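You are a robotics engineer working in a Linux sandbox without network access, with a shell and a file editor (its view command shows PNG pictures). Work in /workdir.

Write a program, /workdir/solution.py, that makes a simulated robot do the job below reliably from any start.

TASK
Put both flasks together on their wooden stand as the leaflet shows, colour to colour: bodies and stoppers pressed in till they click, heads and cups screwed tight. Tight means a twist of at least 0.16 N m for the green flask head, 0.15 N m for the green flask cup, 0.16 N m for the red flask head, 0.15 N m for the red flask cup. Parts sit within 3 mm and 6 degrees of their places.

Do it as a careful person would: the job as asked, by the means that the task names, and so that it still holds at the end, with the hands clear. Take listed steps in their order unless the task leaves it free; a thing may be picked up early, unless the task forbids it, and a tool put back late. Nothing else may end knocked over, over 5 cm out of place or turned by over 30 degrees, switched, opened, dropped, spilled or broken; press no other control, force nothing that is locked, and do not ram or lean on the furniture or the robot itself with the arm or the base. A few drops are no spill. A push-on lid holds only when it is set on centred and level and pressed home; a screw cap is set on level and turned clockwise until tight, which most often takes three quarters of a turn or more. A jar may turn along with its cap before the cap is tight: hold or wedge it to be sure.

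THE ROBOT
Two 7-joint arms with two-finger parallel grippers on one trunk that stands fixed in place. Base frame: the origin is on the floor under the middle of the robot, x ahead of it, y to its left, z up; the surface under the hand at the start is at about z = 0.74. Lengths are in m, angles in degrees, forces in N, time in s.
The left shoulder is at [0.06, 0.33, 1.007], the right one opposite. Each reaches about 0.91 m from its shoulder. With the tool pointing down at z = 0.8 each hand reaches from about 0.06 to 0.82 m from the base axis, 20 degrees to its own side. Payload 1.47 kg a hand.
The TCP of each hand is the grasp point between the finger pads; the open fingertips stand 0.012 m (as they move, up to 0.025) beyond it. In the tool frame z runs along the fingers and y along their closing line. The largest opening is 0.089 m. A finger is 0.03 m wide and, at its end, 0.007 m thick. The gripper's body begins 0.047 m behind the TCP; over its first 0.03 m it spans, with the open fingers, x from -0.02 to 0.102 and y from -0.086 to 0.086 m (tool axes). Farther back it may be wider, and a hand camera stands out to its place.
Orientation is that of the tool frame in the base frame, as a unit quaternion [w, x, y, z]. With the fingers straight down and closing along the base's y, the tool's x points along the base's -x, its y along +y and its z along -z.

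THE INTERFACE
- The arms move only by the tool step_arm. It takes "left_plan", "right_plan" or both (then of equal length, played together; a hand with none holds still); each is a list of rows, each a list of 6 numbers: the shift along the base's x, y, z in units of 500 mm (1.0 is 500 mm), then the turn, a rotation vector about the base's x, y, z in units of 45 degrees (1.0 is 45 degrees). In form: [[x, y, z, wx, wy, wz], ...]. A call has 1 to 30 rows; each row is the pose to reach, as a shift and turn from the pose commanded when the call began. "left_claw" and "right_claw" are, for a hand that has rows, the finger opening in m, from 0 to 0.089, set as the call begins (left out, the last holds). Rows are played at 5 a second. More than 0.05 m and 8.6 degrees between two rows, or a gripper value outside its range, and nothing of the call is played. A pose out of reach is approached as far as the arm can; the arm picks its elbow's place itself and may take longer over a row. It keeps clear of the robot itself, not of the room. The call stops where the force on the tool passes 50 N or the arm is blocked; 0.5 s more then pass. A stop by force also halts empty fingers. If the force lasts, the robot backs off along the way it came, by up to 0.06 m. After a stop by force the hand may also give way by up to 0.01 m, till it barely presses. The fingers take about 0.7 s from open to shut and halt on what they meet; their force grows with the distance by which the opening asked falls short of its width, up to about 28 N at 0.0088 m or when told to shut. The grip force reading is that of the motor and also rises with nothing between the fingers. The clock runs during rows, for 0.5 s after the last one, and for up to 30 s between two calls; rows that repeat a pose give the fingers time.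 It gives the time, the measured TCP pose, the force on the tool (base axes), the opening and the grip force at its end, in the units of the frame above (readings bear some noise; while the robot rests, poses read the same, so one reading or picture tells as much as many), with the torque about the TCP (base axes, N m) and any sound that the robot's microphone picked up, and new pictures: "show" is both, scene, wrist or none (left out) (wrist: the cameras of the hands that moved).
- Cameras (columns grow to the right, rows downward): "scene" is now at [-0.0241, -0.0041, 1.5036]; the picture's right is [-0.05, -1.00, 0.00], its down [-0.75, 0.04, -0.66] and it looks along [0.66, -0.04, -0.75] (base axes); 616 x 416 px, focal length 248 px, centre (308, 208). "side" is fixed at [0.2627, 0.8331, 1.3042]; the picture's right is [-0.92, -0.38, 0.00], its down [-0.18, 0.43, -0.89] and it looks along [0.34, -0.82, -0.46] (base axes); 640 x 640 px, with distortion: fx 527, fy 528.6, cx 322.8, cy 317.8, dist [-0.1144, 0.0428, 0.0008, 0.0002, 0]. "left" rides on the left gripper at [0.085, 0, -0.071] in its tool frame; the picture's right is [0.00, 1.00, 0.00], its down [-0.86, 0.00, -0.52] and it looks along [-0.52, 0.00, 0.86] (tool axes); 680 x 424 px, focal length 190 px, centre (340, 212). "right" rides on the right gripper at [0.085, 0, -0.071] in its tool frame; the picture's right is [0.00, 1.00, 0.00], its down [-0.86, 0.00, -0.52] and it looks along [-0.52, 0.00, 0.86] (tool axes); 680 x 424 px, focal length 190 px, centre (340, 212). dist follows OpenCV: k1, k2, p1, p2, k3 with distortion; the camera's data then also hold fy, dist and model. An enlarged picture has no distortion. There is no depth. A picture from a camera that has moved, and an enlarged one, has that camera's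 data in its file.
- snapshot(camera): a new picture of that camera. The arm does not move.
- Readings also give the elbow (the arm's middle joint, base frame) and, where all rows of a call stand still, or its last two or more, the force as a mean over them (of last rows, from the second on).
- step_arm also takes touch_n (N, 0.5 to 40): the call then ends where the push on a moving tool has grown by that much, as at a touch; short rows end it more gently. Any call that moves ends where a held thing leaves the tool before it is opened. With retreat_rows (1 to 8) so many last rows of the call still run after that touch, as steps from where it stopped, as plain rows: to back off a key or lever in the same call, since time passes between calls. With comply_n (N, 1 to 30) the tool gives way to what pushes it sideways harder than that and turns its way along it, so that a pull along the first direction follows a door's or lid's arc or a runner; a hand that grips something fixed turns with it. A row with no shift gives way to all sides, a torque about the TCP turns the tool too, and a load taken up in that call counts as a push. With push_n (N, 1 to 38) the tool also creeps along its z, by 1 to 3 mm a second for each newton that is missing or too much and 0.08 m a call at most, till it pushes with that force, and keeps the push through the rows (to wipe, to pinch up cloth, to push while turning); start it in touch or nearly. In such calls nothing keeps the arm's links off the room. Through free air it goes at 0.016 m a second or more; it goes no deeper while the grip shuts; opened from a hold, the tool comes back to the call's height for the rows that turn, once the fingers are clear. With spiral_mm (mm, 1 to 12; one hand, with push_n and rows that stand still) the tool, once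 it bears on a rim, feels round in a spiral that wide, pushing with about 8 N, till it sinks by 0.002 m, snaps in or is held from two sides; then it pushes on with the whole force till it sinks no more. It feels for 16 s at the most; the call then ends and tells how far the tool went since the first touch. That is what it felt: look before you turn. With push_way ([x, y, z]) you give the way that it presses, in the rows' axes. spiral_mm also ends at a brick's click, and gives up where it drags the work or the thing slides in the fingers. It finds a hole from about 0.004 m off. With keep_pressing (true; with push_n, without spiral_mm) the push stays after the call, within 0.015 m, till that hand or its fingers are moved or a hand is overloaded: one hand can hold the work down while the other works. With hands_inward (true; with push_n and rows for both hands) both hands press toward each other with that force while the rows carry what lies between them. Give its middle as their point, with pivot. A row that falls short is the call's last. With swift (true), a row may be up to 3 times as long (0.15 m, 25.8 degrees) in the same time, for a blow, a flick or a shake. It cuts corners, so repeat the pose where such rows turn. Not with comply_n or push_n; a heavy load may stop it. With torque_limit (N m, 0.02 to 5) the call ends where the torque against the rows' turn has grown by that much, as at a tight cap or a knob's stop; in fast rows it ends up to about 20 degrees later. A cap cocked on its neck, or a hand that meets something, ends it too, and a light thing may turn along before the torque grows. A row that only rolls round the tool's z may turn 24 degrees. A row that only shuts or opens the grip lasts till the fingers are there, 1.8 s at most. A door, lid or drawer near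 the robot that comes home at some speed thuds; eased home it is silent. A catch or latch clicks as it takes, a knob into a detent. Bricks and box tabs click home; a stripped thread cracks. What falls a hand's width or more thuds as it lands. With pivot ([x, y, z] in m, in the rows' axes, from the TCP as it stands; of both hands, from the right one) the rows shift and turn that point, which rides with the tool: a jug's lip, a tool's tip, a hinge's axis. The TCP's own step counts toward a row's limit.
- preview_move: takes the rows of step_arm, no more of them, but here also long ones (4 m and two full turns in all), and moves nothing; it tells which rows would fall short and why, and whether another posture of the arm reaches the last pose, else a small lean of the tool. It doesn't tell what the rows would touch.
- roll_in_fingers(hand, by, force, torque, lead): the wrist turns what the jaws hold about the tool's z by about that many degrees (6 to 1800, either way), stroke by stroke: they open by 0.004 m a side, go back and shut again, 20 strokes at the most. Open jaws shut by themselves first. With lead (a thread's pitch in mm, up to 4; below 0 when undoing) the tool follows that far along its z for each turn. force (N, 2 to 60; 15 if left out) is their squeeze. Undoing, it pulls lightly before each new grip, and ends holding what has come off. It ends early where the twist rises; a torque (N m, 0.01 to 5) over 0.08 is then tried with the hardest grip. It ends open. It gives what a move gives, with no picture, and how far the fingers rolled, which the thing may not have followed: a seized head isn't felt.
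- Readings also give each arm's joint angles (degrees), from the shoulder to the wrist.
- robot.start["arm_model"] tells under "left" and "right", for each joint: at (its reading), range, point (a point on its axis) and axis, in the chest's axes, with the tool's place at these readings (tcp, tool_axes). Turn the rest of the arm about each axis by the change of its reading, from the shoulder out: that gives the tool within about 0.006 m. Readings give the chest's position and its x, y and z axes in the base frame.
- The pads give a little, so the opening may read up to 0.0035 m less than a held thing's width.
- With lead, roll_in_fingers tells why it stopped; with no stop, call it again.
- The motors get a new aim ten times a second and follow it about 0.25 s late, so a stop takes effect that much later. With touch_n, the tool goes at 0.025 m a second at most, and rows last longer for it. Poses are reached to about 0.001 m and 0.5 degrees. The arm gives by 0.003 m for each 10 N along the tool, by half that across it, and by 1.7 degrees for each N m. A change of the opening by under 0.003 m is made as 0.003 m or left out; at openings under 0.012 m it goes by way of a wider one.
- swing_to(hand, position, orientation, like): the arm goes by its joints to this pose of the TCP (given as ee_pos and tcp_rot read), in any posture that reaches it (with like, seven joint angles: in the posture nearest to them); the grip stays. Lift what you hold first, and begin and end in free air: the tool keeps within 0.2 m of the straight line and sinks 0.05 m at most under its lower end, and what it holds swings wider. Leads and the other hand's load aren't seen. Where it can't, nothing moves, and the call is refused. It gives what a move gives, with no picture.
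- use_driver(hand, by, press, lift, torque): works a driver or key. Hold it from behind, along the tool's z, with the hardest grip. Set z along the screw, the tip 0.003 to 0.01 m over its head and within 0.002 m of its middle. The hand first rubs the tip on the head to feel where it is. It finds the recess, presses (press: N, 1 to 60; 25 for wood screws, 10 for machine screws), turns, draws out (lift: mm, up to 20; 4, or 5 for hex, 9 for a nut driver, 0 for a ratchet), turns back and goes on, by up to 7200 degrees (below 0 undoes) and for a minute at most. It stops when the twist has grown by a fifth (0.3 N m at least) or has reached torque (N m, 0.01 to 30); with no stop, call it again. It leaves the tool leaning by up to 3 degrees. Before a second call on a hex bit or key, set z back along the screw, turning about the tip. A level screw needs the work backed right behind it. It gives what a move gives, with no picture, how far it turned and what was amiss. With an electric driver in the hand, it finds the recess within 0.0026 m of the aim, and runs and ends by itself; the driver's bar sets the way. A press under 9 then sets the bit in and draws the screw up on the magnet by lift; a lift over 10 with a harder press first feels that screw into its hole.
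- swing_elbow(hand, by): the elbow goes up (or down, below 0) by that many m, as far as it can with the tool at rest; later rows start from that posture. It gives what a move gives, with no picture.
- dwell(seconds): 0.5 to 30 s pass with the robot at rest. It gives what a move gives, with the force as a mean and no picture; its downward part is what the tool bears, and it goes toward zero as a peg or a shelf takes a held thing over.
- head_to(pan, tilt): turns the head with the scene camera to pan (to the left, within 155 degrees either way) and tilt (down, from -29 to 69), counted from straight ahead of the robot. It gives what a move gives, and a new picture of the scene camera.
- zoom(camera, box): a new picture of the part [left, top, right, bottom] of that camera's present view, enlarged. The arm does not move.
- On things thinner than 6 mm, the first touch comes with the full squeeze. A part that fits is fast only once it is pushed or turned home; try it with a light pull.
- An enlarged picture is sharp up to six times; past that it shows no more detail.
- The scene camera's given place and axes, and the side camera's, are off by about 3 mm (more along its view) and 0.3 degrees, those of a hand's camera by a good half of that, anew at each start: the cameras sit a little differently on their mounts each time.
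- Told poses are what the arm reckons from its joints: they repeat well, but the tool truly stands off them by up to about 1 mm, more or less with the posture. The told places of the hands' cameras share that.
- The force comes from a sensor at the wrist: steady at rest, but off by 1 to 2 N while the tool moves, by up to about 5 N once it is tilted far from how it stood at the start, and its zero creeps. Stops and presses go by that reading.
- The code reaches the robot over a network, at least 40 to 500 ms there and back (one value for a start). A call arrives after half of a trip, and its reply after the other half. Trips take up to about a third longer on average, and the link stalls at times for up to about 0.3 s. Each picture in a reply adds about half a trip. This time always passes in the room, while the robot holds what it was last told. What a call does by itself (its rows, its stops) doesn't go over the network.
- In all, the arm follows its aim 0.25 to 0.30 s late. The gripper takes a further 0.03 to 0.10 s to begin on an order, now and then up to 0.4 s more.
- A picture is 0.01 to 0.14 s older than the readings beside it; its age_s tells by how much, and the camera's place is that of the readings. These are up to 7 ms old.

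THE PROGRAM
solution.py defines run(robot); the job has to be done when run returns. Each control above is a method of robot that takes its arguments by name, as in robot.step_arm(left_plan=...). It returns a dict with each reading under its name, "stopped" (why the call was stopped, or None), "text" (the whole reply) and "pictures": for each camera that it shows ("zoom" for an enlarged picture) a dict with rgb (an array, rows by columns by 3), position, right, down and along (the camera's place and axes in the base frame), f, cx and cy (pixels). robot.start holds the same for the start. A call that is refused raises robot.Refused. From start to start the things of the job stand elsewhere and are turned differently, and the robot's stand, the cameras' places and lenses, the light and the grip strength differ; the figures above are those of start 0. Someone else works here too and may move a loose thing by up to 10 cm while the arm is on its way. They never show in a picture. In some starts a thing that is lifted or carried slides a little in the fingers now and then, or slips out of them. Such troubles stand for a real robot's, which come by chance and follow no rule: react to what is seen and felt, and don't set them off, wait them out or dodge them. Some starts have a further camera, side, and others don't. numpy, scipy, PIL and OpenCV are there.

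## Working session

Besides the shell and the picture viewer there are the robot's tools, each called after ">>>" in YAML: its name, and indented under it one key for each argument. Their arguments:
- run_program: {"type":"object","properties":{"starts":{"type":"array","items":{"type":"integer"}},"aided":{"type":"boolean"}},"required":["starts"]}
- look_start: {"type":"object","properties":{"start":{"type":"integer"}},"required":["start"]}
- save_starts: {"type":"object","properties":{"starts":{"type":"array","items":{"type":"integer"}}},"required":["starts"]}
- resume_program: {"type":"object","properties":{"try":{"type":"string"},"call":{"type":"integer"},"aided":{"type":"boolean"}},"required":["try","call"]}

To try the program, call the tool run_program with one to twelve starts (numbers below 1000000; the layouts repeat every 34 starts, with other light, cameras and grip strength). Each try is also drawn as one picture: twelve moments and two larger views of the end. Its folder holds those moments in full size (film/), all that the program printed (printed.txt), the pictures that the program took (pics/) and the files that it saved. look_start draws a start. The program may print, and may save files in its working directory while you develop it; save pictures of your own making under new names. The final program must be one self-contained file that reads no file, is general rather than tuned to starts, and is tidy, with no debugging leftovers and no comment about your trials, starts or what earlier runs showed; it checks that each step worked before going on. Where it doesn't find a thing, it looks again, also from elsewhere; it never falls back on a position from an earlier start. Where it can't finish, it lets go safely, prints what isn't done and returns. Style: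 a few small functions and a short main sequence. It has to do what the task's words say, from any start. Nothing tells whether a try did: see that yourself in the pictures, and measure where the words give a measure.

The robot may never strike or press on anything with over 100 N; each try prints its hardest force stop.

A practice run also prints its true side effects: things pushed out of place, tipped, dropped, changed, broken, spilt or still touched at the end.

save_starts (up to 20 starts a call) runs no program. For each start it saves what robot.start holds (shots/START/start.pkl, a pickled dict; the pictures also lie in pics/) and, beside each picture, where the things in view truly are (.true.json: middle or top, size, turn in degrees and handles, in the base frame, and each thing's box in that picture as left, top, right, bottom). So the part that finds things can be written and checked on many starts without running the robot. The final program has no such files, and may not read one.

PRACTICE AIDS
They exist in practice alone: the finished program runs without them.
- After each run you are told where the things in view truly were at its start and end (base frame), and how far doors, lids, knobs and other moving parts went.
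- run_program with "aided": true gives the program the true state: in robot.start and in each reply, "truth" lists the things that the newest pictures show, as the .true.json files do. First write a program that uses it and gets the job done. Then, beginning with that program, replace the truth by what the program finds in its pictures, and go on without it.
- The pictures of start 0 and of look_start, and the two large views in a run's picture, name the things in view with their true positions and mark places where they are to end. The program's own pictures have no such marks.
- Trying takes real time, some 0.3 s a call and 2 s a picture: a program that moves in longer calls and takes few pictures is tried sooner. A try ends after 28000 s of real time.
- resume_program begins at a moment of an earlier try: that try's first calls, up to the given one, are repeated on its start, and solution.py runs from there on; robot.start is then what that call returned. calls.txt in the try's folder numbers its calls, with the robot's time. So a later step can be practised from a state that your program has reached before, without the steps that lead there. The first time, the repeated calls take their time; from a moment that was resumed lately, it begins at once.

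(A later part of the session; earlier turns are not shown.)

>>> run_program:
  starts: [30,2,4,5,6,7,8,10,11,12,31,32]
  aided: true

```text
start 30: the program ran to its end; ended at 1698 s after 818 calls; force stops 0; side effects: none; picture: runs/025_start30/film.png
truly, at the start (base frame, m): green flask boot middle [0.409, 0.117, 0.75], turned -142.0 degrees; green carry ring middle [0.544, -0.137, 0.753], turned -155.0 degrees; small tea strainer middle [0.771, -0.213, 0.771], turned -87.0 degrees; red flask boot middle [0.507, -0.37, 0.758], turned 49.0 degrees; red carry ring middle [0.528, 0.346, 0.744], turned 64.0 degrees; large tea strainer middle [0.744, 0.081, 0.771], turned 90.0 degrees; green flask body middle [0.674, 0.193, 0.773], turned 146.0 degrees; green flask head middle [0.757, 0.268, 0.768], turned -138.0 degrees; green spout stopper middle [0.688, 0.293, 0.758], turned 11.0 degrees; green flask cup middle [0.692, -0.322, 0.764], turned -165.0 degrees; red flask body middle [0.751, -0.429, 0.776], turned 39.0 degrees; red flask head middle [0.807, -0.329, 0.765], turned -84.0 degrees; red spout stopper middle [0.614, -0.433, 0.758], turned 81.0 degrees; red flask cup middle [0.671, 0.105, 0.764], turned -177.0 degrees; flask stand middle [0.653, -0.09, 0.758], turned -90.0 degrees; flask kit board middle [0.653, -0.09, 0.747], turned -90.0 degrees
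truly, at the end (base frame, m): green flask boot middle [0.654, -0.028, 0.771], turned -173.0 degrees; green carry ring middle [0.654, -0.019, 0.869], turned 90.0 degrees; small tea strainer middle [0.654, -0.028, 0.875], turned -33.0 degrees; red flask boot middle [0.654, -0.148, 0.771], turned 65.0 degrees; red carry ring middle [0.654, -0.157, 0.887], turned -92.0 degrees; large tea strainer middle [0.655, -0.148, 0.893], turned 51.0 degrees; green flask body middle [0.654, -0.028, 0.826], turned 156.0 degrees; green flask head middle [0.654, -0.028, 0.894], turned -163.0 degrees; green spout stopper middle [0.654, -0.028, 0.914], turned 18.0 degrees; green flask cup middle [0.654, -0.028, 0.917], turned -127.0 degrees; red flask body middle [0.654, -0.148, 0.835], turned -168.0 degrees; red flask head middle [0.654, -0.148, 0.912], turned -22.0 degrees; red spout stopper middle [0.654, -0.148, 0.932], turned 101.0 degrees; red flask cup middle [0.654, -0.148, 0.935], turned 152.0 degrees
#105 green body: it slipped out of the fingers
#130 green body: it slipped out of the fingers
#203 red body: it slipped out of the fingers
#227 red body: it slipped out of the fingers
#266 red body: it slipped out of the fingers
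#376 red ring: it slipped out of the fingers
#415 red ring: the fingers did not get hold of it
#420 red ring: it is no longer where it was
#818 Both flasks are put together.
end t1698 calls 818

start 2: the program ran to its end; ended at 1290 s after 544 calls; force stops 0; side effects: none; picture: runs/025_start2/film.png
truly, at the start (base frame, m): green flask boot middle [0.408, 0.191, 0.75], turned -147.0 degrees; green carry ring middle [0.528, -0.294, 0.753], turned 6.0 degrees; small tea strainer middle [0.663, -0.349, 0.771], turned -14.0 degrees; red flask boot middle [0.428, -0.099, 0.75], turned -146.0 degrees; red carry ring middle [0.456, 0.36, 0.751], turned 128.0 degrees; large tea strainer middle [0.667, 0.306, 0.771], turned 14.0 degrees; green flask body middle [0.708, 0.235, 0.773], turned 8.0 degrees; green flask head middle [0.707, 0.393, 0.768], turned 159.0 degrees; green spout stopper middle [0.728, 0.313, 0.758], turned 145.0 degrees; green flask cup middle [0.715, -0.009, 0.764], turned 167.0 degrees; red flask body middle [0.619, -0.17, 0.776], turned 125.0 degrees; red flask head middle [0.681, -0.278, 0.768], turned -13.0 degrees; red spout stopper middle [0.713, -0.092, 0.758], turned -112.0 degrees; red flask cup middle [0.591, 0.269, 0.764], turned -25.0 degrees; flask stand middle [0.603, 0.01, 0.758], turned -90.0 degrees; flask kit board middle [0.603, 0.01, 0.747], turned -90.0 degrees
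truly, at the end (base frame, m): green flask boot middle [0.603, 0.07, 0.771], turned -173.0 degrees; green carry ring middle [0.602, 0.078, 0.869], turned 91.0 degrees; small tea strainer middle [0.603, 0.07, 0.875], turned 13.0 degrees; red flask boot middle [0.604, -0.05, 0.771], turned -119.0 degrees; red carry ring middle [0.604, -0.058, 0.887], turned -89.0 degrees; large tea strainer middle [0.604, -0.05, 0.893], turned -20.0 degrees; green flask body middle [0.603, 0.07, 0.826], turned -103.0 degrees; green flask head middle [0.603, 0.07, 0.894], turned 104.0 degrees; green spout stopper middle [0.603, 0.07, 0.914], turned 154.0 degrees; green flask cup middle [0.603, 0.07, 0.917], turned 150.0 degrees; red flask body middle [0.604, -0.05, 0.835], turned 1.0 degrees; red flask head middle [0.604, -0.05, 0.912], turned 15.0 degrees; red spout stopper middle [0.604, -0.05, 0.932], turned -74.0 degrees; red flask cup middle [0.604, -0.05, 0.935], turned -54.0 degrees
#544 Both flasks are put together.
end t1290 calls 544

start 4: the program ran to its end; ended at 1146 s after 565 calls; force stops 0; side effects: none; picture: runs/025_start4/film.png
truly, at the start (base frame, m): green flask boot middle [0.405, -0.146, 0.75], turned -176.0 degrees; green carry ring middle [0.475, -0.275, 0.753], turned -122.0 degrees; small tea strainer middle [0.714, -0.355, 0.771], turned -24.0 degrees; red flask boot middle [0.511, -0.489, 0.759], turned -32.0 degrees; red carry ring middle [0.463, 0.183, 0.754], turned -4.0 degrees; large tea strainer middle [0.699, 0.286, 0.771], turned -106.0 degrees; green flask body middle [0.682, 0.109, 0.773], turned -83.0 degrees; green flask head middle [0.591, 0.196, 0.768], turned -147.0 degrees; green spout stopper middle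 [0.692, 0.021, 0.758], turned -170.0 degrees; green flask cup middle [0.715, -0.119, 0.764], turned 77.0 degrees; red flask body middle [0.697, -0.433, 0.776], turned -42.0 degrees; red flask head middle [0.593, -0.393, 0.768], turned -116.0 degrees; red spout stopper middle [0.738, -0.25, 0.758], turned 51.0 degrees; red flask cup middle [0.603, 0.085, 0.764], turned -90.0 degrees; flask stand middle [0.603, -0.09, 0.758], turned -90.0 degrees; flask kit board middle [0.603, -0.09, 0.747], turned -90.0 degrees
truly, at the end (base frame, m): green flask boot middle [0.603, -0.029, 0.771], turned -147.0 degrees; green carry ring middle [0.604, -0.02, 0.869], turned 90.0 degrees; small tea strainer middle [0.604, -0.028, 0.875], turned 10.0 degrees; red flask boot middle [0.604, -0.148, 0.771], turned -15.0 degrees; red carry ring middle [0.604, -0.157, 0.887], turned -91.0 degrees; large tea strainer middle [0.603, -0.148, 0.893], turned -142.0 degrees; green flask body middle [0.603, -0.029, 0.826], turned -157.0 degrees; green flask head middle [0.603, -0.029, 0.894], turned -179.0 degrees; green spout stopper middle [0.603, -0.029, 0.914], turned 160.0 degrees; green flask cup middle [0.603, -0.029, 0.917], turned 114.0 degrees; red flask body middle [0.604, -0.148, 0.835], turned 73.0 degrees; red flask head middle [0.604, -0.148, 0.912], turned -98.0 degrees; red spout stopper middle [0.604, -0.148, 0.932], turned 71.0 degrees; red flask cup middle [0.604, -0.148, 0.935], turned -95.0 degrees
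#565 Both flasks are put together.
end t1146 calls 565

start 5: the program ran to its end; ended at 1143 s after 580 calls; force stops 0; side effects: none; picture: runs/025_start5/film.png
truly, at the start (base frame, m): green flask boot middle [0.487, 0.105, 0.759], turned -44.0 degrees; green carry ring middle [0.473, -0.389, 0.753], turned -77.0 degrees; small tea strainer middle [0.654, -0.374, 0.771], turned 30.0 degrees; red flask boot middle [0.407, -0.099, 0.75], turned -138.0 degrees; red carry ring middle [0.364, 0.212, 0.744], turned 118.0 degrees; large tea strainer middle [0.727, 0.197, 0.771], turned 16.0 degrees; green flask body middle [0.702, 0.456, 0.764], turned -121.0 degrees; green flask head middle [0.603, 0.223, 0.768], turned -90.0 degrees; green spout stopper middle [0.666, 0.14, 0.758], turned 39.0 degrees; green flask cup middle [0.729, -0.38, 0.764], turned -29.0 degrees; red flask body middle [0.733, -0.102, 0.776], turned 83.0 degrees; red flask head middle [0.567, -0.394, 0.768], turned 80.0 degrees; red spout stopper middle [0.696, -0.285, 0.758], turned -65.0 degrees; red flask cup middle [0.603, 0.135, 0.764], turned -90.0 degrees; flask stand middle [0.603, -0.04, 0.758], turned -90.0 degrees; flask kit board middle [0.603, -0.04, 0.747], turned -90.0 degrees
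truly, at the end (base frame, m): green flask boot middle [0.603, 0.021, 0.771], turned -73.0 degrees; green carry ring middle [0.603, 0.029, 0.869], turned 90.0 degrees; small tea strainer middle [0.603, 0.021, 0.875], turned 63.0 degrees; red flask boot middle [0.603, -0.099, 0.771], turned -138.0 degrees; red carry ring middle [0.603, -0.107, 0.887], turned -91.0 degrees; large tea strainer middle [0.603, -0.099, 0.893], turned -7.0 degrees; green flask body middle [0.603, 0.021, 0.826], turned -154.0 degrees; green flask head middle [0.603, 0.021, 0.894], turned -118.0 degrees; green spout stopper middle [0.603, 0.021, 0.914], turned 9.0 degrees; green flask cup middle [0.603, 0.021, 0.917], turned 8.0 degrees; red flask body middle [0.603, -0.099, 0.835], turned 27.0 degrees; red flask head middle [0.603, -0.099, 0.912], turned 112.0 degrees; red spout stopper middle [0.603, -0.099, 0.932], turned -32.0 degrees; red flask cup middle [0.603, -0.099, 0.935], turned -98.0 degrees
#87 red boot: it slipped out of the fingers
#419 red stopper: the fingers did not get hold of it
#424 red stopper: it is no longer where it was
#580 Both flasks are put together.
end t1143 calls 580

start 6: the program ran to its end; ended at 1103 s after 558 calls; force stops 0; side effects: none; picture: runs/025_start6/film.png
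truly, at the start (base frame, m): green flask boot middle [0.472, 0.124, 0.759], turned -149.0 degrees; green carry ring middle [0.51, -0.241, 0.753], turned 80.0 degrees; small tea strainer middle [0.623, -0.415, 0.771], turned 88.0 degrees; red flask boot middle [0.399, -0.093, 0.75], turned 27.0 degrees; red carry ring middle [0.482, 0.217, 0.753], turned 148.0 degrees; large tea strainer middle [0.671, 0.206, 0.771], turned -123.0 degrees; green flask body middle [0.726, 0.076, 0.773], turned 104.0 degrees; green flask head middle [0.725, 0.302, 0.768], turned -41.0 degrees; green spout stopper middle [0.682, 0.386, 0.749], turned 30.0 degrees; green flask cup middle [0.659, -0.238, 0.764], turned -3.0 degrees; red flask body middle [0.742, -0.221, 0.776], turned 62.0 degrees; red flask head middle [0.703, -0.417, 0.768], turned -103.0 degrees; red spout stopper middle [0.735, -0.041, 0.758], turned 110.0 degrees; red flask cup middle [0.603, 0.135, 0.764], turned -90.0 degrees; flask stand middle [0.603, -0.04, 0.758], turned -90.0 degrees; flask kit board middle [0.603, -0.04, 0.747], turned -90.0 degrees
truly, at the end (base frame, m): green flask boot middle [0.604, 0.022, 0.771], turned 175.0 degrees; green carry ring middle [0.604, 0.03, 0.869], turned 89.0 degrees; small tea strainer middle [0.605, 0.022, 0.875], turned 107.0 degrees; red flask boot middle [0.604, -0.099, 0.771], turned -1.0 degrees; red carry ring middle [0.604, -0.107, 0.887], turned -91.0 degrees; large tea strainer middle [0.604, -0.099, 0.893], turned -155.0 degrees; green flask body middle [0.604, 0.022, 0.826], turned -49.0 degrees; green flask head middle [0.604, 0.022, 0.894], turned -31.0 degrees; green spout stopper middle [0.604, 0.022, 0.914], turned -83.0 degrees; green flask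 cup middle [0.604, 0.022, 0.917], turned 28.0 degrees; red flask body middle [0.604, -0.099, 0.835], turned 0.0 degrees; red flask head middle [0.604, -0.099, 0.912], turned -79.0 degrees; red spout stopper middle [0.604, -0.099, 0.932], turned 158.0 degrees; red flask cup middle [0.604, -0.099, 0.935], turned -108.0 degrees
#558 Both flasks are put together.
end t1103 calls 558

start 7: the program ran to its end; ended at 1220 s after 585 calls; force stops 0; side effects: none; picture: runs/025_start7/film.png
truly, at the start (base frame, m): green flask boot middle [0.456, 0.081, 0.757], turned 60.0 degrees; green carry ring middle [0.462, -0.399, 0.753], turned 125.0 degrees; small tea strainer middle [0.731, -0.378, 0.771], turned -78.0 degrees; red flask boot middle [0.45, -0.202, 0.756], turned -55.0 degrees; red carry ring middle [0.533, 0.329, 0.749], turned 95.0 degrees; large tea strainer middle [0.666, 0.195, 0.771], turned 102.0 degrees; green flask body middle [0.693, 0.085, 0.811], turned -90.0 degrees; green flask head middle [0.599, 0.209, 0.768], turned -2.0 degrees; green spout stopper middle [0.673, 0.138, 0.758], turned 32.0 degrees; green flask cup middle [0.636, -0.357, 0.764], turned -72.0 degrees; red flask body middle [0.745, -0.146, 0.775], turned -59.0 degrees; red flask head middle [0.715, -0.459, 0.768], turned 179.0 degrees; red spout stopper middle [0.632, -0.276, 0.758], turned 33.0 degrees; red flask cup middle [0.603, 0.085, 0.764], turned -90.0 degrees; flask stand middle [0.603, -0.09, 0.758], turned -90.0 degrees; flask kit board middle [0.603, -0.09, 0.747], turned -90.0 degrees
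truly, at the end (base frame, m): green flask boot middle [0.605, -0.029, 0.771], turned 27.0 degrees; green carry ring middle [0.605, -0.021, 0.869], turned 91.0 degrees; small tea strainer middle [0.605, -0.028, 0.875], turned -42.0 degrees; red flask boot middle [0.604, -0.149, 0.771], turned -42.0 degrees; red carry ring middle [0.603, -0.158, 0.887], turned -91.0 degrees; large tea strainer middle [0.603, -0.15, 0.893], turned 62.0 degrees; green flask body middle [0.605, -0.029, 0.826], turned -121.0 degrees; green flask head middle [0.605, -0.029, 0.894], turned -33.0 degrees; green spout stopper middle [0.605, -0.029, 0.914], turned -1.0 degrees; green flask cup middle [0.605, -0.029, 0.917], turned -41.0 degrees; red flask body middle [0.604, -0.149, 0.835], turned 20.0 degrees; red flask head middle [0.604, -0.149, 0.912], turned -166.0 degrees; red spout stopper middle [0.604, -0.149, 0.932], turned 44.0 degrees; red flask cup middle [0.604, -0.149, 0.935], turned -105.0 degrees
#87 red boot: it slipped out of the fingers
#111 red boot: it slipped out of the fingers
#198 red body: it is no longer where it was
#585 Both flasks are put together.
end t1220 calls 585

start 8: the program ran to its end; ended at 1283 s after 502 calls; force stops 0; side effects: none; picture: runs/025_start8/film.png
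truly, at the start (base frame, m): green flask boot middle [0.468, 0.139, 0.759], turned -81.0 degrees; green carry ring middle [0.482, -0.282, 0.753], turned -178.0 degrees; small tea strainer middle [0.573, -0.369, 0.771], turned -163.0 degrees; red flask boot middle [0.4, -0.053, 0.75], turned 159.0 degrees; red carry ring middle [0.483, 0.28, 0.753], turned 26.0 degrees; large tea strainer middle [0.726, 0.341, 0.771], turned 93.0 degrees; green flask body middle [0.715, 0.229, 0.773], turned -63.0 degrees; green flask head middle [0.634, 0.261, 0.768], turned -177.0 degrees; green spout stopper middle [0.637, 0.378, 0.758], turned 156.0 degrees; green flask cup middle [0.669, -0.383, 0.764], turned -66.0 degrees; red flask body middle [0.722, -0.234, 0.776], turned 71.0 degrees; red flask head middle [0.61, -0.23, 0.768], turned 23.0 degrees; red spout stopper middle [0.636, -0.143, 0.758], turned -81.0 degrees; red flask cup middle [0.609, 0.176, 0.764], turned 52.0 degrees; flask stand middle [0.603, 0.01, 0.758], turned -90.0 degrees; flask kit board middle [0.603, 0.01, 0.747], turned -90.0 degrees
truly, at the end (base frame, m): green flask boot middle [0.604, 0.069, 0.771], turned -121.0 degrees; green carry ring middle [0.603, 0.077, 0.869], turned 91.0 degrees; small tea strainer middle [0.604, 0.07, 0.875], turned -134.0 degrees; red flask boot middle [0.603, -0.051, 0.771], turned 125.0 degrees; red carry ring middle [0.603, -0.059, 0.887], turned -92.0 degrees; large tea strainer middle [0.603, -0.051, 0.893], turned 28.0 degrees; green flask body middle [0.604, 0.069, 0.826], turned 58.0 degrees; green flask head middle [0.604, 0.069, 0.894], turned 146.0 degrees; green spout stopper middle [0.604, 0.069, 0.914], turned 116.0 degrees; green flask cup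 middle [0.604, 0.069, 0.917], turned -38.0 degrees; red flask body middle [0.603, -0.051, 0.835], turned -70.0 degrees; red flask head middle [0.603, -0.051, 0.912], turned 51.0 degrees; red spout stopper middle [0.603, -0.051, 0.932], turned 155.0 degrees; red flask cup middle [0.603, -0.051, 0.935], turned 65.0 degrees
#502 Both flasks are put together.
end t1283 calls 502

start 10: the program ran to its end; ended at 1173 s after 576 calls; force stops 0; side effects: none; picture: runs/025_start10/film.png
truly, at the start (base frame, m): green flask boot middle [0.457, 0.187, 0.758], turned -135.0 degrees; green carry ring middle [0.484, -0.096, 0.753], turned 51.0 degrees; small tea strainer middle [0.603, -0.391, 0.771], turned -90.0 degrees; red flask boot middle [0.301, -0.104, 0.75], turned 139.0 degrees; red carry ring middle [0.508, 0.332, 0.753], turned -122.0 degrees; large tea strainer middle [0.695, 0.149, 0.771], turned 21.0 degrees; green flask body middle [0.676, 0.322, 0.773], turned -50.0 degrees; green flask head middle [0.603, 0.223, 0.768], turned -90.0 degrees; green spout stopper middle [0.584, 0.342, 0.758], turned 4.0 degrees; green flask cup middle [0.662, -0.28, 0.764], turned -77.0 degrees; red flask body middle [0.709, -0.006, 0.776], turned -148.0 degrees; red flask head middle [0.685, -0.388, 0.768], turned -153.0 degrees; red spout stopper middle [0.699, -0.117, 0.758], turned 29.0 degrees; red flask cup middle [0.603, 0.135, 0.764], turned -90.0 degrees; flask stand middle [0.603, -0.04, 0.758], turned -90.0 degrees; flask kit board middle [0.603, -0.04, 0.747], turned -90.0 degrees
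truly, at the end (base frame, m): green flask boot middle [0.603, 0.02, 0.771], turned -106.0 degrees; green carry ring middle [0.603, 0.027, 0.869], turned 91.0 degrees; small tea strainer middle [0.603, 0.02, 0.875], turned -53.0 degrees; red flask boot middle [0.603, -0.101, 0.771], turned 114.0 degrees; red carry ring middle [0.603, -0.109, 0.887], turned -90.0 degrees; large tea strainer middle [0.604, -0.101, 0.893], turned -6.0 degrees; green flask body middle [0.603, 0.02, 0.826], turned 112.0 degrees; green flask head middle [0.603, 0.02, 0.894], turned -118.0 degrees; green spout stopper middle [0.603, 0.02, 0.914], turned -26.0 degrees; green flask cup middle [0.603, 0.02, 0.917], turned -25.0 degrees; red flask body middle [0.603, -0.101, 0.835], turned -11.0 degrees; red flask head middle [0.603, -0.101, 0.912], turned -129.0 degrees; red flask cup middle [0.603, -0.101, 0.935], turned -83.0 degrees
#435 green cup: the fingers did not get hold of it
#440 green cup: it is no longer where it was
#576 Both flasks are put together.
end t1173 calls 576

start 11: the program ran to its end; ended at 1382 s after 659 calls; force stops 0; side effects: none; picture: runs/025_start11/film.png
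truly, at the start (base frame, m): green flask boot middle [0.401, 0.193, 0.75], turned -147.0 degrees; green carry ring middle [0.534, -0.193, 0.753], turned 36.0 degrees; small tea strainer middle [0.783, -0.328, 0.771], turned 18.0 degrees; red flask boot middle [0.449, -0.096, 0.75], turned -136.0 degrees; red carry ring middle [0.54, 0.425, 0.751], turned -53.0 degrees; large tea strainer middle [0.723, 0.374, 0.771], turned -62.0 degrees; green flask body middle [0.758, 0.245, 0.773], turned -139.0 degrees; green flask head middle [0.675, 0.296, 0.768], turned 25.0 degrees; green spout stopper middle [0.682, 0.487, 0.749], turned -128.0 degrees; green flask cup middle [0.763, -0.054, 0.764], turned 87.0 degrees; red flask body middle [0.758, -0.223, 0.776], turned 87.0 degrees; red flask head middle [0.705, -0.386, 0.768], turned -172.0 degrees; red spout stopper middle [0.687, -0.194, 0.758], turned -89.0 degrees; red flask cup middle [0.655, 0.214, 0.764], turned -130.0 degrees; flask stand middle [0.653, 0.01, 0.758], turned -90.0 degrees; flask kit board middle [0.653, 0.01, 0.747], turned -90.0 degrees
truly, at the end (base frame, m): green flask boot middle [0.655, 0.071, 0.771], turned 166.0 degrees; green carry ring middle [0.655, 0.079, 0.869], turned 91.0 degrees; small tea strainer middle [0.655, 0.071, 0.875], turned 64.0 degrees; red flask boot middle [0.654, -0.048, 0.771], turned -112.0 degrees; red carry ring middle [0.654, -0.057, 0.887], turned -92.0 degrees; large tea strainer middle [0.654, -0.048, 0.893], turned -104.0 degrees; green flask body middle [0.655, 0.071, 0.826], turned 60.0 degrees; green flask head middle [0.655, 0.071, 0.894], turned 20.0 degrees; green spout stopper middle [0.655, 0.071, 0.914], turned -159.0 degrees; green flask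 cup middle [0.655, 0.071, 0.917], turned 98.0 degrees; red flask body middle [0.654, -0.048, 0.835], turned -167.0 degrees; red flask head middle [0.654, -0.048, 0.912], turned -147.0 degrees; red spout stopper middle [0.654, -0.048, 0.932], turned -65.0 degrees; red flask cup middle [0.654, -0.048, 0.935], turned -156.0 degrees
#82 green boot: it does not go in
#99 green boot: the fingers did not get hold of it
#104 green boot: it is no longer where it was
#292 red ring: it is no longer where it was
#659 Both flasks are put together.
end t1382 calls 659

start 12: the program ran to its end; ended at 1266 s after 594 calls; force stops 0; side effects: none; picture: runs/025_start12/film.png
truly, at the start (base frame, m): green flask boot middle [0.446, -0.189, 0.755], turned -145.0 degrees; green carry ring middle [0.455, -0.424, 0.752], turned 16.0 degrees; small tea strainer middle [0.612, -0.536, 0.757], turned 0.0 degrees; red flask boot middle [0.46, -0.309, 0.758], turned 122.0 degrees; red carry ring middle [0.382, 0.168, 0.744], turned -64.0 degrees; large tea strainer middle [0.678, 0.196, 0.771], turned 127.0 degrees; green flask body middle [0.72, 0.113, 0.773], turned -130.0 degrees; green flask head middle [0.629, 0.355, 0.759], turned -76.0 degrees; green spout stopper middle [0.66, 0.101, 0.758], turned 53.0 degrees; green flask cup middle [0.719, -0.162, 0.764], turned -62.0 degrees; red flask body middle [0.677, -0.422, 0.776], turned 133.0 degrees; red flask head middle [0.597, -0.273, 0.768], turned 10.0 degrees; red spout stopper middle [0.674, -0.323, 0.758], turned -5.0 degrees; red flask cup middle [0.598, 0.106, 0.764], turned 88.0 degrees; flask stand middle [0.603, -0.09, 0.758], turned -90.0 degrees; flask kit board middle [0.603, -0.09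, 0.747], turned -90.0 degrees
truly, at the end (base frame, m): green flask boot middle [0.604, -0.03, 0.771], turned 178.0 degrees; green carry ring middle [0.605, -0.021, 0.869], turned 87.0 degrees; small tea strainer middle [0.604, -0.029, 0.875], turned -30.0 degrees; red flask boot middle [0.603, -0.15, 0.771], turned 164.0 degrees; red carry ring middle [0.603, -0.158, 0.887], turned -91.0 degrees; large tea strainer middle [0.603, -0.15, 0.893], turned 90.0 degrees; green flask body middle [0.604, -0.03, 0.826], turned 165.0 degrees; green flask head middle [0.604, -0.03, 0.894], turned -114.0 degrees; green spout stopper middle [0.604, -0.03, 0.914], turned 16.0 degrees; green flask cup middle [0.604, -0.03, 0.917], turned -33.0 degrees; red flask body middle [0.603, -0.15, 0.835], turned -83.0 degrees; red flask head middle [0.603, -0.15, 0.912], turned -2.0 degrees; red spout stopper middle [0.603, -0.15, 0.932], turned 10.0 degrees; red flask cup middle [0.603, -0.15, 0.935], turned 106.0 degrees
#330 green head: the fingers did not get hold of it
#335 green head: it is no longer where it was
#421 red head: it found no way there; nothing moved
#594 Both flasks are put together.
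end t1266 calls 594

start 31: the program ran to its end; ended at 1236 s after 586 calls; force stops 0; side effects: none; picture: runs/025_start31/film.png
truly, at the start (base frame, m): green flask boot middle [0.459, 0.189, 0.758], turned 133.0 degrees; green carry ring middle [0.35, -0.168, 0.744], turned -44.0 degrees; small tea strainer middle [0.77, -0.083, 0.757], turned -107.0 degrees; red flask boot middle [0.448, -0.104, 0.756], turned -34.0 degrees; red carry ring middle [0.491, 0.389, 0.753], turned -64.0 degrees; large tea strainer middle [0.608, 0.397, 0.771], turned 117.0 degrees; green flask body middle [0.585, 0.312, 0.773], turned -128.0 degrees; green flask head middle [0.722, 0.316, 0.768], turned -37.0 degrees; green spout stopper middle [0.668, 0.387, 0.758], turned 114.0 degrees; green flask cup middle [0.755, 0.018, 0.761], turned 148.0 degrees; red flask body middle [0.655, -0.276, 0.776], turned 157.0 degrees; red flask head middle [0.564, -0.247, 0.768], turned -53.0 degrees; red spout stopper middle [0.707, -0.089, 0.758], turned 24.0 degrees; red flask cup middle [0.712, 0.153, 0.764], turned -164.0 degrees; flask stand middle [0.603, 0.01, 0.758], turned -90.0 degrees; flask kit board middle [0.603, 0.01, 0.747], turned -90.0 degrees
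truly, at the end (base frame, m): green flask boot middle [0.603, 0.069, 0.771], turned 107.0 degrees; green carry ring middle [0.603, 0.078, 0.869], turned 90.0 degrees; small tea strainer middle [0.603, 0.069, 0.875], turned 103.0 degrees; red flask boot middle [0.603, -0.051, 0.771], turned -72.0 degrees; red carry ring middle [0.603, -0.059, 0.887], turned -92.0 degrees; large tea strainer middle [0.603, -0.05, 0.893], turned 81.0 degrees; green flask body middle [0.603, 0.069, 0.826], turned 97.0 degrees; green flask head middle [0.603, 0.069, 0.894], turned -17.0 degrees; green spout stopper middle [0.603, 0.069, 0.914], turned 89.0 degrees; green flask cup middle [0.603, 0.069, 0.917], turned 104.0 degrees; red flask body middle [0.603, -0.051, 0.835], turned -9.0 degrees; red flask head middle [0.603, -0.051, 0.912], turned -28.0 degrees; red spout stopper middle [0.603, -0.051, 0.932], turned 55.0 degrees; red flask cup middle [0.603, -0.051, 0.935], turned 168.0 degrees
#381 red head: it found no way there; nothing moved
#586 Both flasks are put together.
end t1236 calls 586

start 32: the program ran to its end; ended at 1355 s after 624 calls; force stops 0; side effects: none; picture: runs/025_start32/film.png
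truly, at the start (base frame, m): green flask boot middle [0.459, 0.113, 0.75], turned 148.0 degrees; green carry ring middle [0.57, -0.417, 0.753], turned 6.0 degrees; small tea strainer middle [0.678, -0.457, 0.771], turned 105.0 degrees; red flask boot middle [0.544, -0.136, 0.759], turned 20.0 degrees; red carry ring middle [0.544, 0.216, 0.753], turned 60.0 degrees; large tea strainer middle [0.738, 0.251, 0.771], turned 1.0 degrees; green flask body middle [0.743, 0.085, 0.811], turned -90.0 degrees; green flask head middle [0.643, 0.221, 0.768], turned -76.0 degrees; green spout stopper middle [0.731, 0.178, 0.758], turned -18.0 degrees; green flask cup middle [0.765, -0.23, 0.764], turned 163.0 degrees; red flask body middle [0.749, -0.468, 0.776], turned 103.0 degrees; red flask head middle [0.614, -0.313, 0.768], turned 14.0 degrees; red spout stopper middle [0.78, -0.108, 0.758], turned -101.0 degrees; red flask cup middle [0.67, 0.08, 0.764], turned -166.0 degrees; flask stand middle [0.653, -0.09, 0.758], turned -90.0 degrees; flask kit board middle [0.653, -0.09, 0.747], turned -90.0 degrees
truly, at the end (base frame, m): green flask boot middle [0.654, -0.029, 0.771], turned 141.0 degrees; green carry ring middle [0.654, -0.021, 0.869], turned 89.0 degrees; small tea strainer middle [0.654, -0.03, 0.875], turned 166.0 degrees; red flask boot middle [0.653, -0.149, 0.771], turned 34.0 degrees; red carry ring middle [0.653, -0.157, 0.887], turned -90.0 degrees; large tea strainer middle [0.653, -0.149, 0.893], turned -40.0 degrees; green flask body middle [0.654, -0.029, 0.826], turned -94.0 degrees; green flask head middle [0.654, -0.029, 0.894], turned -80.0 degrees; green spout stopper middle [0.654, -0.029, 0.914], turned -23.0 degrees; green flask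 cup middle [0.654, -0.029, 0.917], turned -144.0 degrees; red flask body middle [0.653, -0.149, 0.835], turned -66.0 degrees; red flask head middle [0.653, -0.149, 0.912], turned 26.0 degrees; red spout stopper middle [0.653, -0.149, 0.932], turned -60.0 degrees; red flask cup middle [0.653, -0.149, 0.935], turned 144.0 degrees
#199 green ring: the fingers did not get hold of it
#204 green ring: it is no longer where it was
#624 Both flasks are put together.
end t1355 calls 624
```

```bash
cd /workdir && ls runs | tail -20 && wc -l src/* && python3 dev/stats.py '025_*' | tail -60
```

```text
024_start16
024_start17
024_start19
024_start20
024_start23
024_start24
024_start28
024_start30
025_start10
025_start11
025_start12
025_start2
025_start30
025_start31
025_start32
025_start4
025_start5
025_start6
025_start7
025_start8
  251 src/a_geometry.py
  184 src/b_vision.py
  147 src/c_world.py
  220 src/d_hand.py
  142 src/e_plan.py
  389 src/f_job.py
   14 src/g_main.py
 1347 total
 seat for  120 min 1.82 s7#18 med 2.07 moved xy 7.9 z -5.4..4.4
aim_loop cup own 81 min 0.78 s7#577 med 0.86 ERR xy 1.8 z -2.0..0.6 moved xy 2.0 z -2.2..-0.1
check body own 24 min 0.82 s7#259 med 1.04 ERR xy 1.7 z -1.0..1.4 moved xy 1.5 z -0.4..1.6
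check boot own 24 min 1.48 s30#77 med 1.58 ERR xy 1.5 z -0.5..1.3 moved xy 1.0 z -0.1..1.6
check cup own 24 min 0.81 s2#504 med 0.86 ERR xy 1.2 z -1.8..0.3 moved xy 2.0 z -2.0..-0.6
check head own 26 min 0.98 s2#359 med 1.05 ERR xy 1.7 z -0.8..1.5 moved xy 2.0 z -0.1..1.3
check ring own 24 min 0.71 s32#236 med 0.77 ERR xy 1.4 z -1.5..0.4 moved xy 1.5 z -0.4..1.3
check stopper own 24 min 0.64 s5#409 med 0.86 ERR xy 1.4 z -0.8..0.8 moved xy 1.1 z -0.2..1.1
check strainer own 24 min 1.52 s32#320 med 1.60 ERR xy 1.6 z -1.1..1.0 moved xy 0.8 z -0.3..1.8
press body own 24 min 0.81 s7#245 med 1.03 ERR xy 1.5 z -0.7..1.3 moved xy 1.1 z -0.6..1.4
press stopper own 24 min 0.61 s5#395 med 0.76 ERR xy 1.7 z -0.4..1.2 moved xy 0.9 z -0.1..1.1
put_down body own 29 min 0.54 s7#224 med 0.80 ERR xy 2.1 z -1.3..1.7 moved xy 2.4 z -1.6..1.2
put_down boot own 2 min 1.57 s12#86 med 1.65 ERR xy 0.9 z -0.4..0.1 moved xy 0.2 z -0.1..-0.0
put_down cup own 7 min 0.55 s31#475 med 0.95 ERR xy 2.7 z -1.1..1.6 moved xy 1.4 z -1.2..-0.5
put_down head own 3 min 1.16 s30#531 med 1.19 ERR xy 1.0 z -0.3..0.6 moved xy 0.8 z 0.0..0.3
put_down ring own 6 min 0.98 s7#289 med 1.05 ERR xy 1.4 z -0.2..0.5 moved xy 1.0 z -0.9..0.2
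put_down stopper own 4 min 0.92 s32#420 med 1.33 ERR xy 1.5 z 0.4..0.7 moved xy 1.2 z -0.1..0.8
put_down strainer own 15 min 1.10 s7#340 med 1.29 ERR xy 1.8 z -0.8..1.5 moved xy 1.6 z -0.7..2.4
screw body for cup 24 min 0.53 s30#769 med 0.61 ERR xy 2.2 z -1.3..0.1 moved xy 2.2 z -0.6..0.3
screw body for head 26 min 0.48 s30#610 med 0.71 ERR xy 2.4 z -1.7..0.2 moved xy 2.9 z -0.9..0.8
screw cup own 24 min 0.83 s11#562 med 0.86 ERR xy 1.7 z -1.7..0.3 moved xy 2.4 z -1.7..0.3
screw head own 26 min 1.02 s31#370 med 1.07 ERR xy 1.8 z -1.4..1.2 moved xy 1.6 z -0.8..1.3
set_in body for head 24 min 0.55 s31#356 med 0.79 ERR xy 1.4 z -1.0..0.3 moved xy 1.6 z -0.2..0.2
set_in body for ring 24 min 0.47 s31#235 med 0.78 ERR xy 1.8 z -0.9..0.8 moved xy 1.9 z -0.1..0.9
set_in body for strainer 24 min 0.79 s7#356 med 1.03 ERR xy 1.3 z -1.3..0.2 moved xy 1.4 z -0.4..0.3
set_in body own 24 min 1.04 s7#239 med 1.19 ERR xy 1.3 z -1.2..1.4 moved xy 1.0 z -0.4..1.2
set_in boot for body 24 min 0.92 s31#185 med 1.54 ERR xy 1.7 z -0.8..0.6 moved xy 1.6 z -0.5..0.5
set_in boot own 27 min 1.33 s7#71 med 1.44 ERR xy 1.7 z -0.9..1.3 moved xy 1.3 z -0.5..5.2
set_in cup own 24 min 0.75 s7#502 med 0.86 ERR xy 1.7 z -2.1..0.3 moved xy 1.4 z -1.3..0.3
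set_in head for cup 24 min 0.94 s2#485 med 1.04 ERR xy 1.6 z -1.2..-0.1 moved xy 2.7 z -0.2..0.1
set_in head for stopper 24 min 0.96 s8#376 med 1.08 ERR xy 1.5 z -1.1..0.2 moved xy 2.2 z -0.3..0.3
set_in head own 24 min 1.08 s7#408 med 1.20 ERR xy 1.4 z -0.9..1.4 moved xy 1.3 z -4.3..1.4
set_in ring own 24 min 0.86 s7#305 med 0.93 ERR xy 1.5 z -1.4..1.1 moved xy 1.6 z -2.5..1.9
set_in seat for boot 27 min 1.16 s11#149 med 1.46 moved xy 2.1 z -0.7..0.2
set_in stopper own 24 min 0.81 s7#472 med 0.91 ERR xy 1.6 z -0.9..0.9 moved xy 2.0 z -2.2..0.8
set_in strainer own 24 min 1.17 s31#302 med 1.29 ERR xy 1.4 z -1.2..1.1 moved xy 1.8 z -0.1..1.1
```

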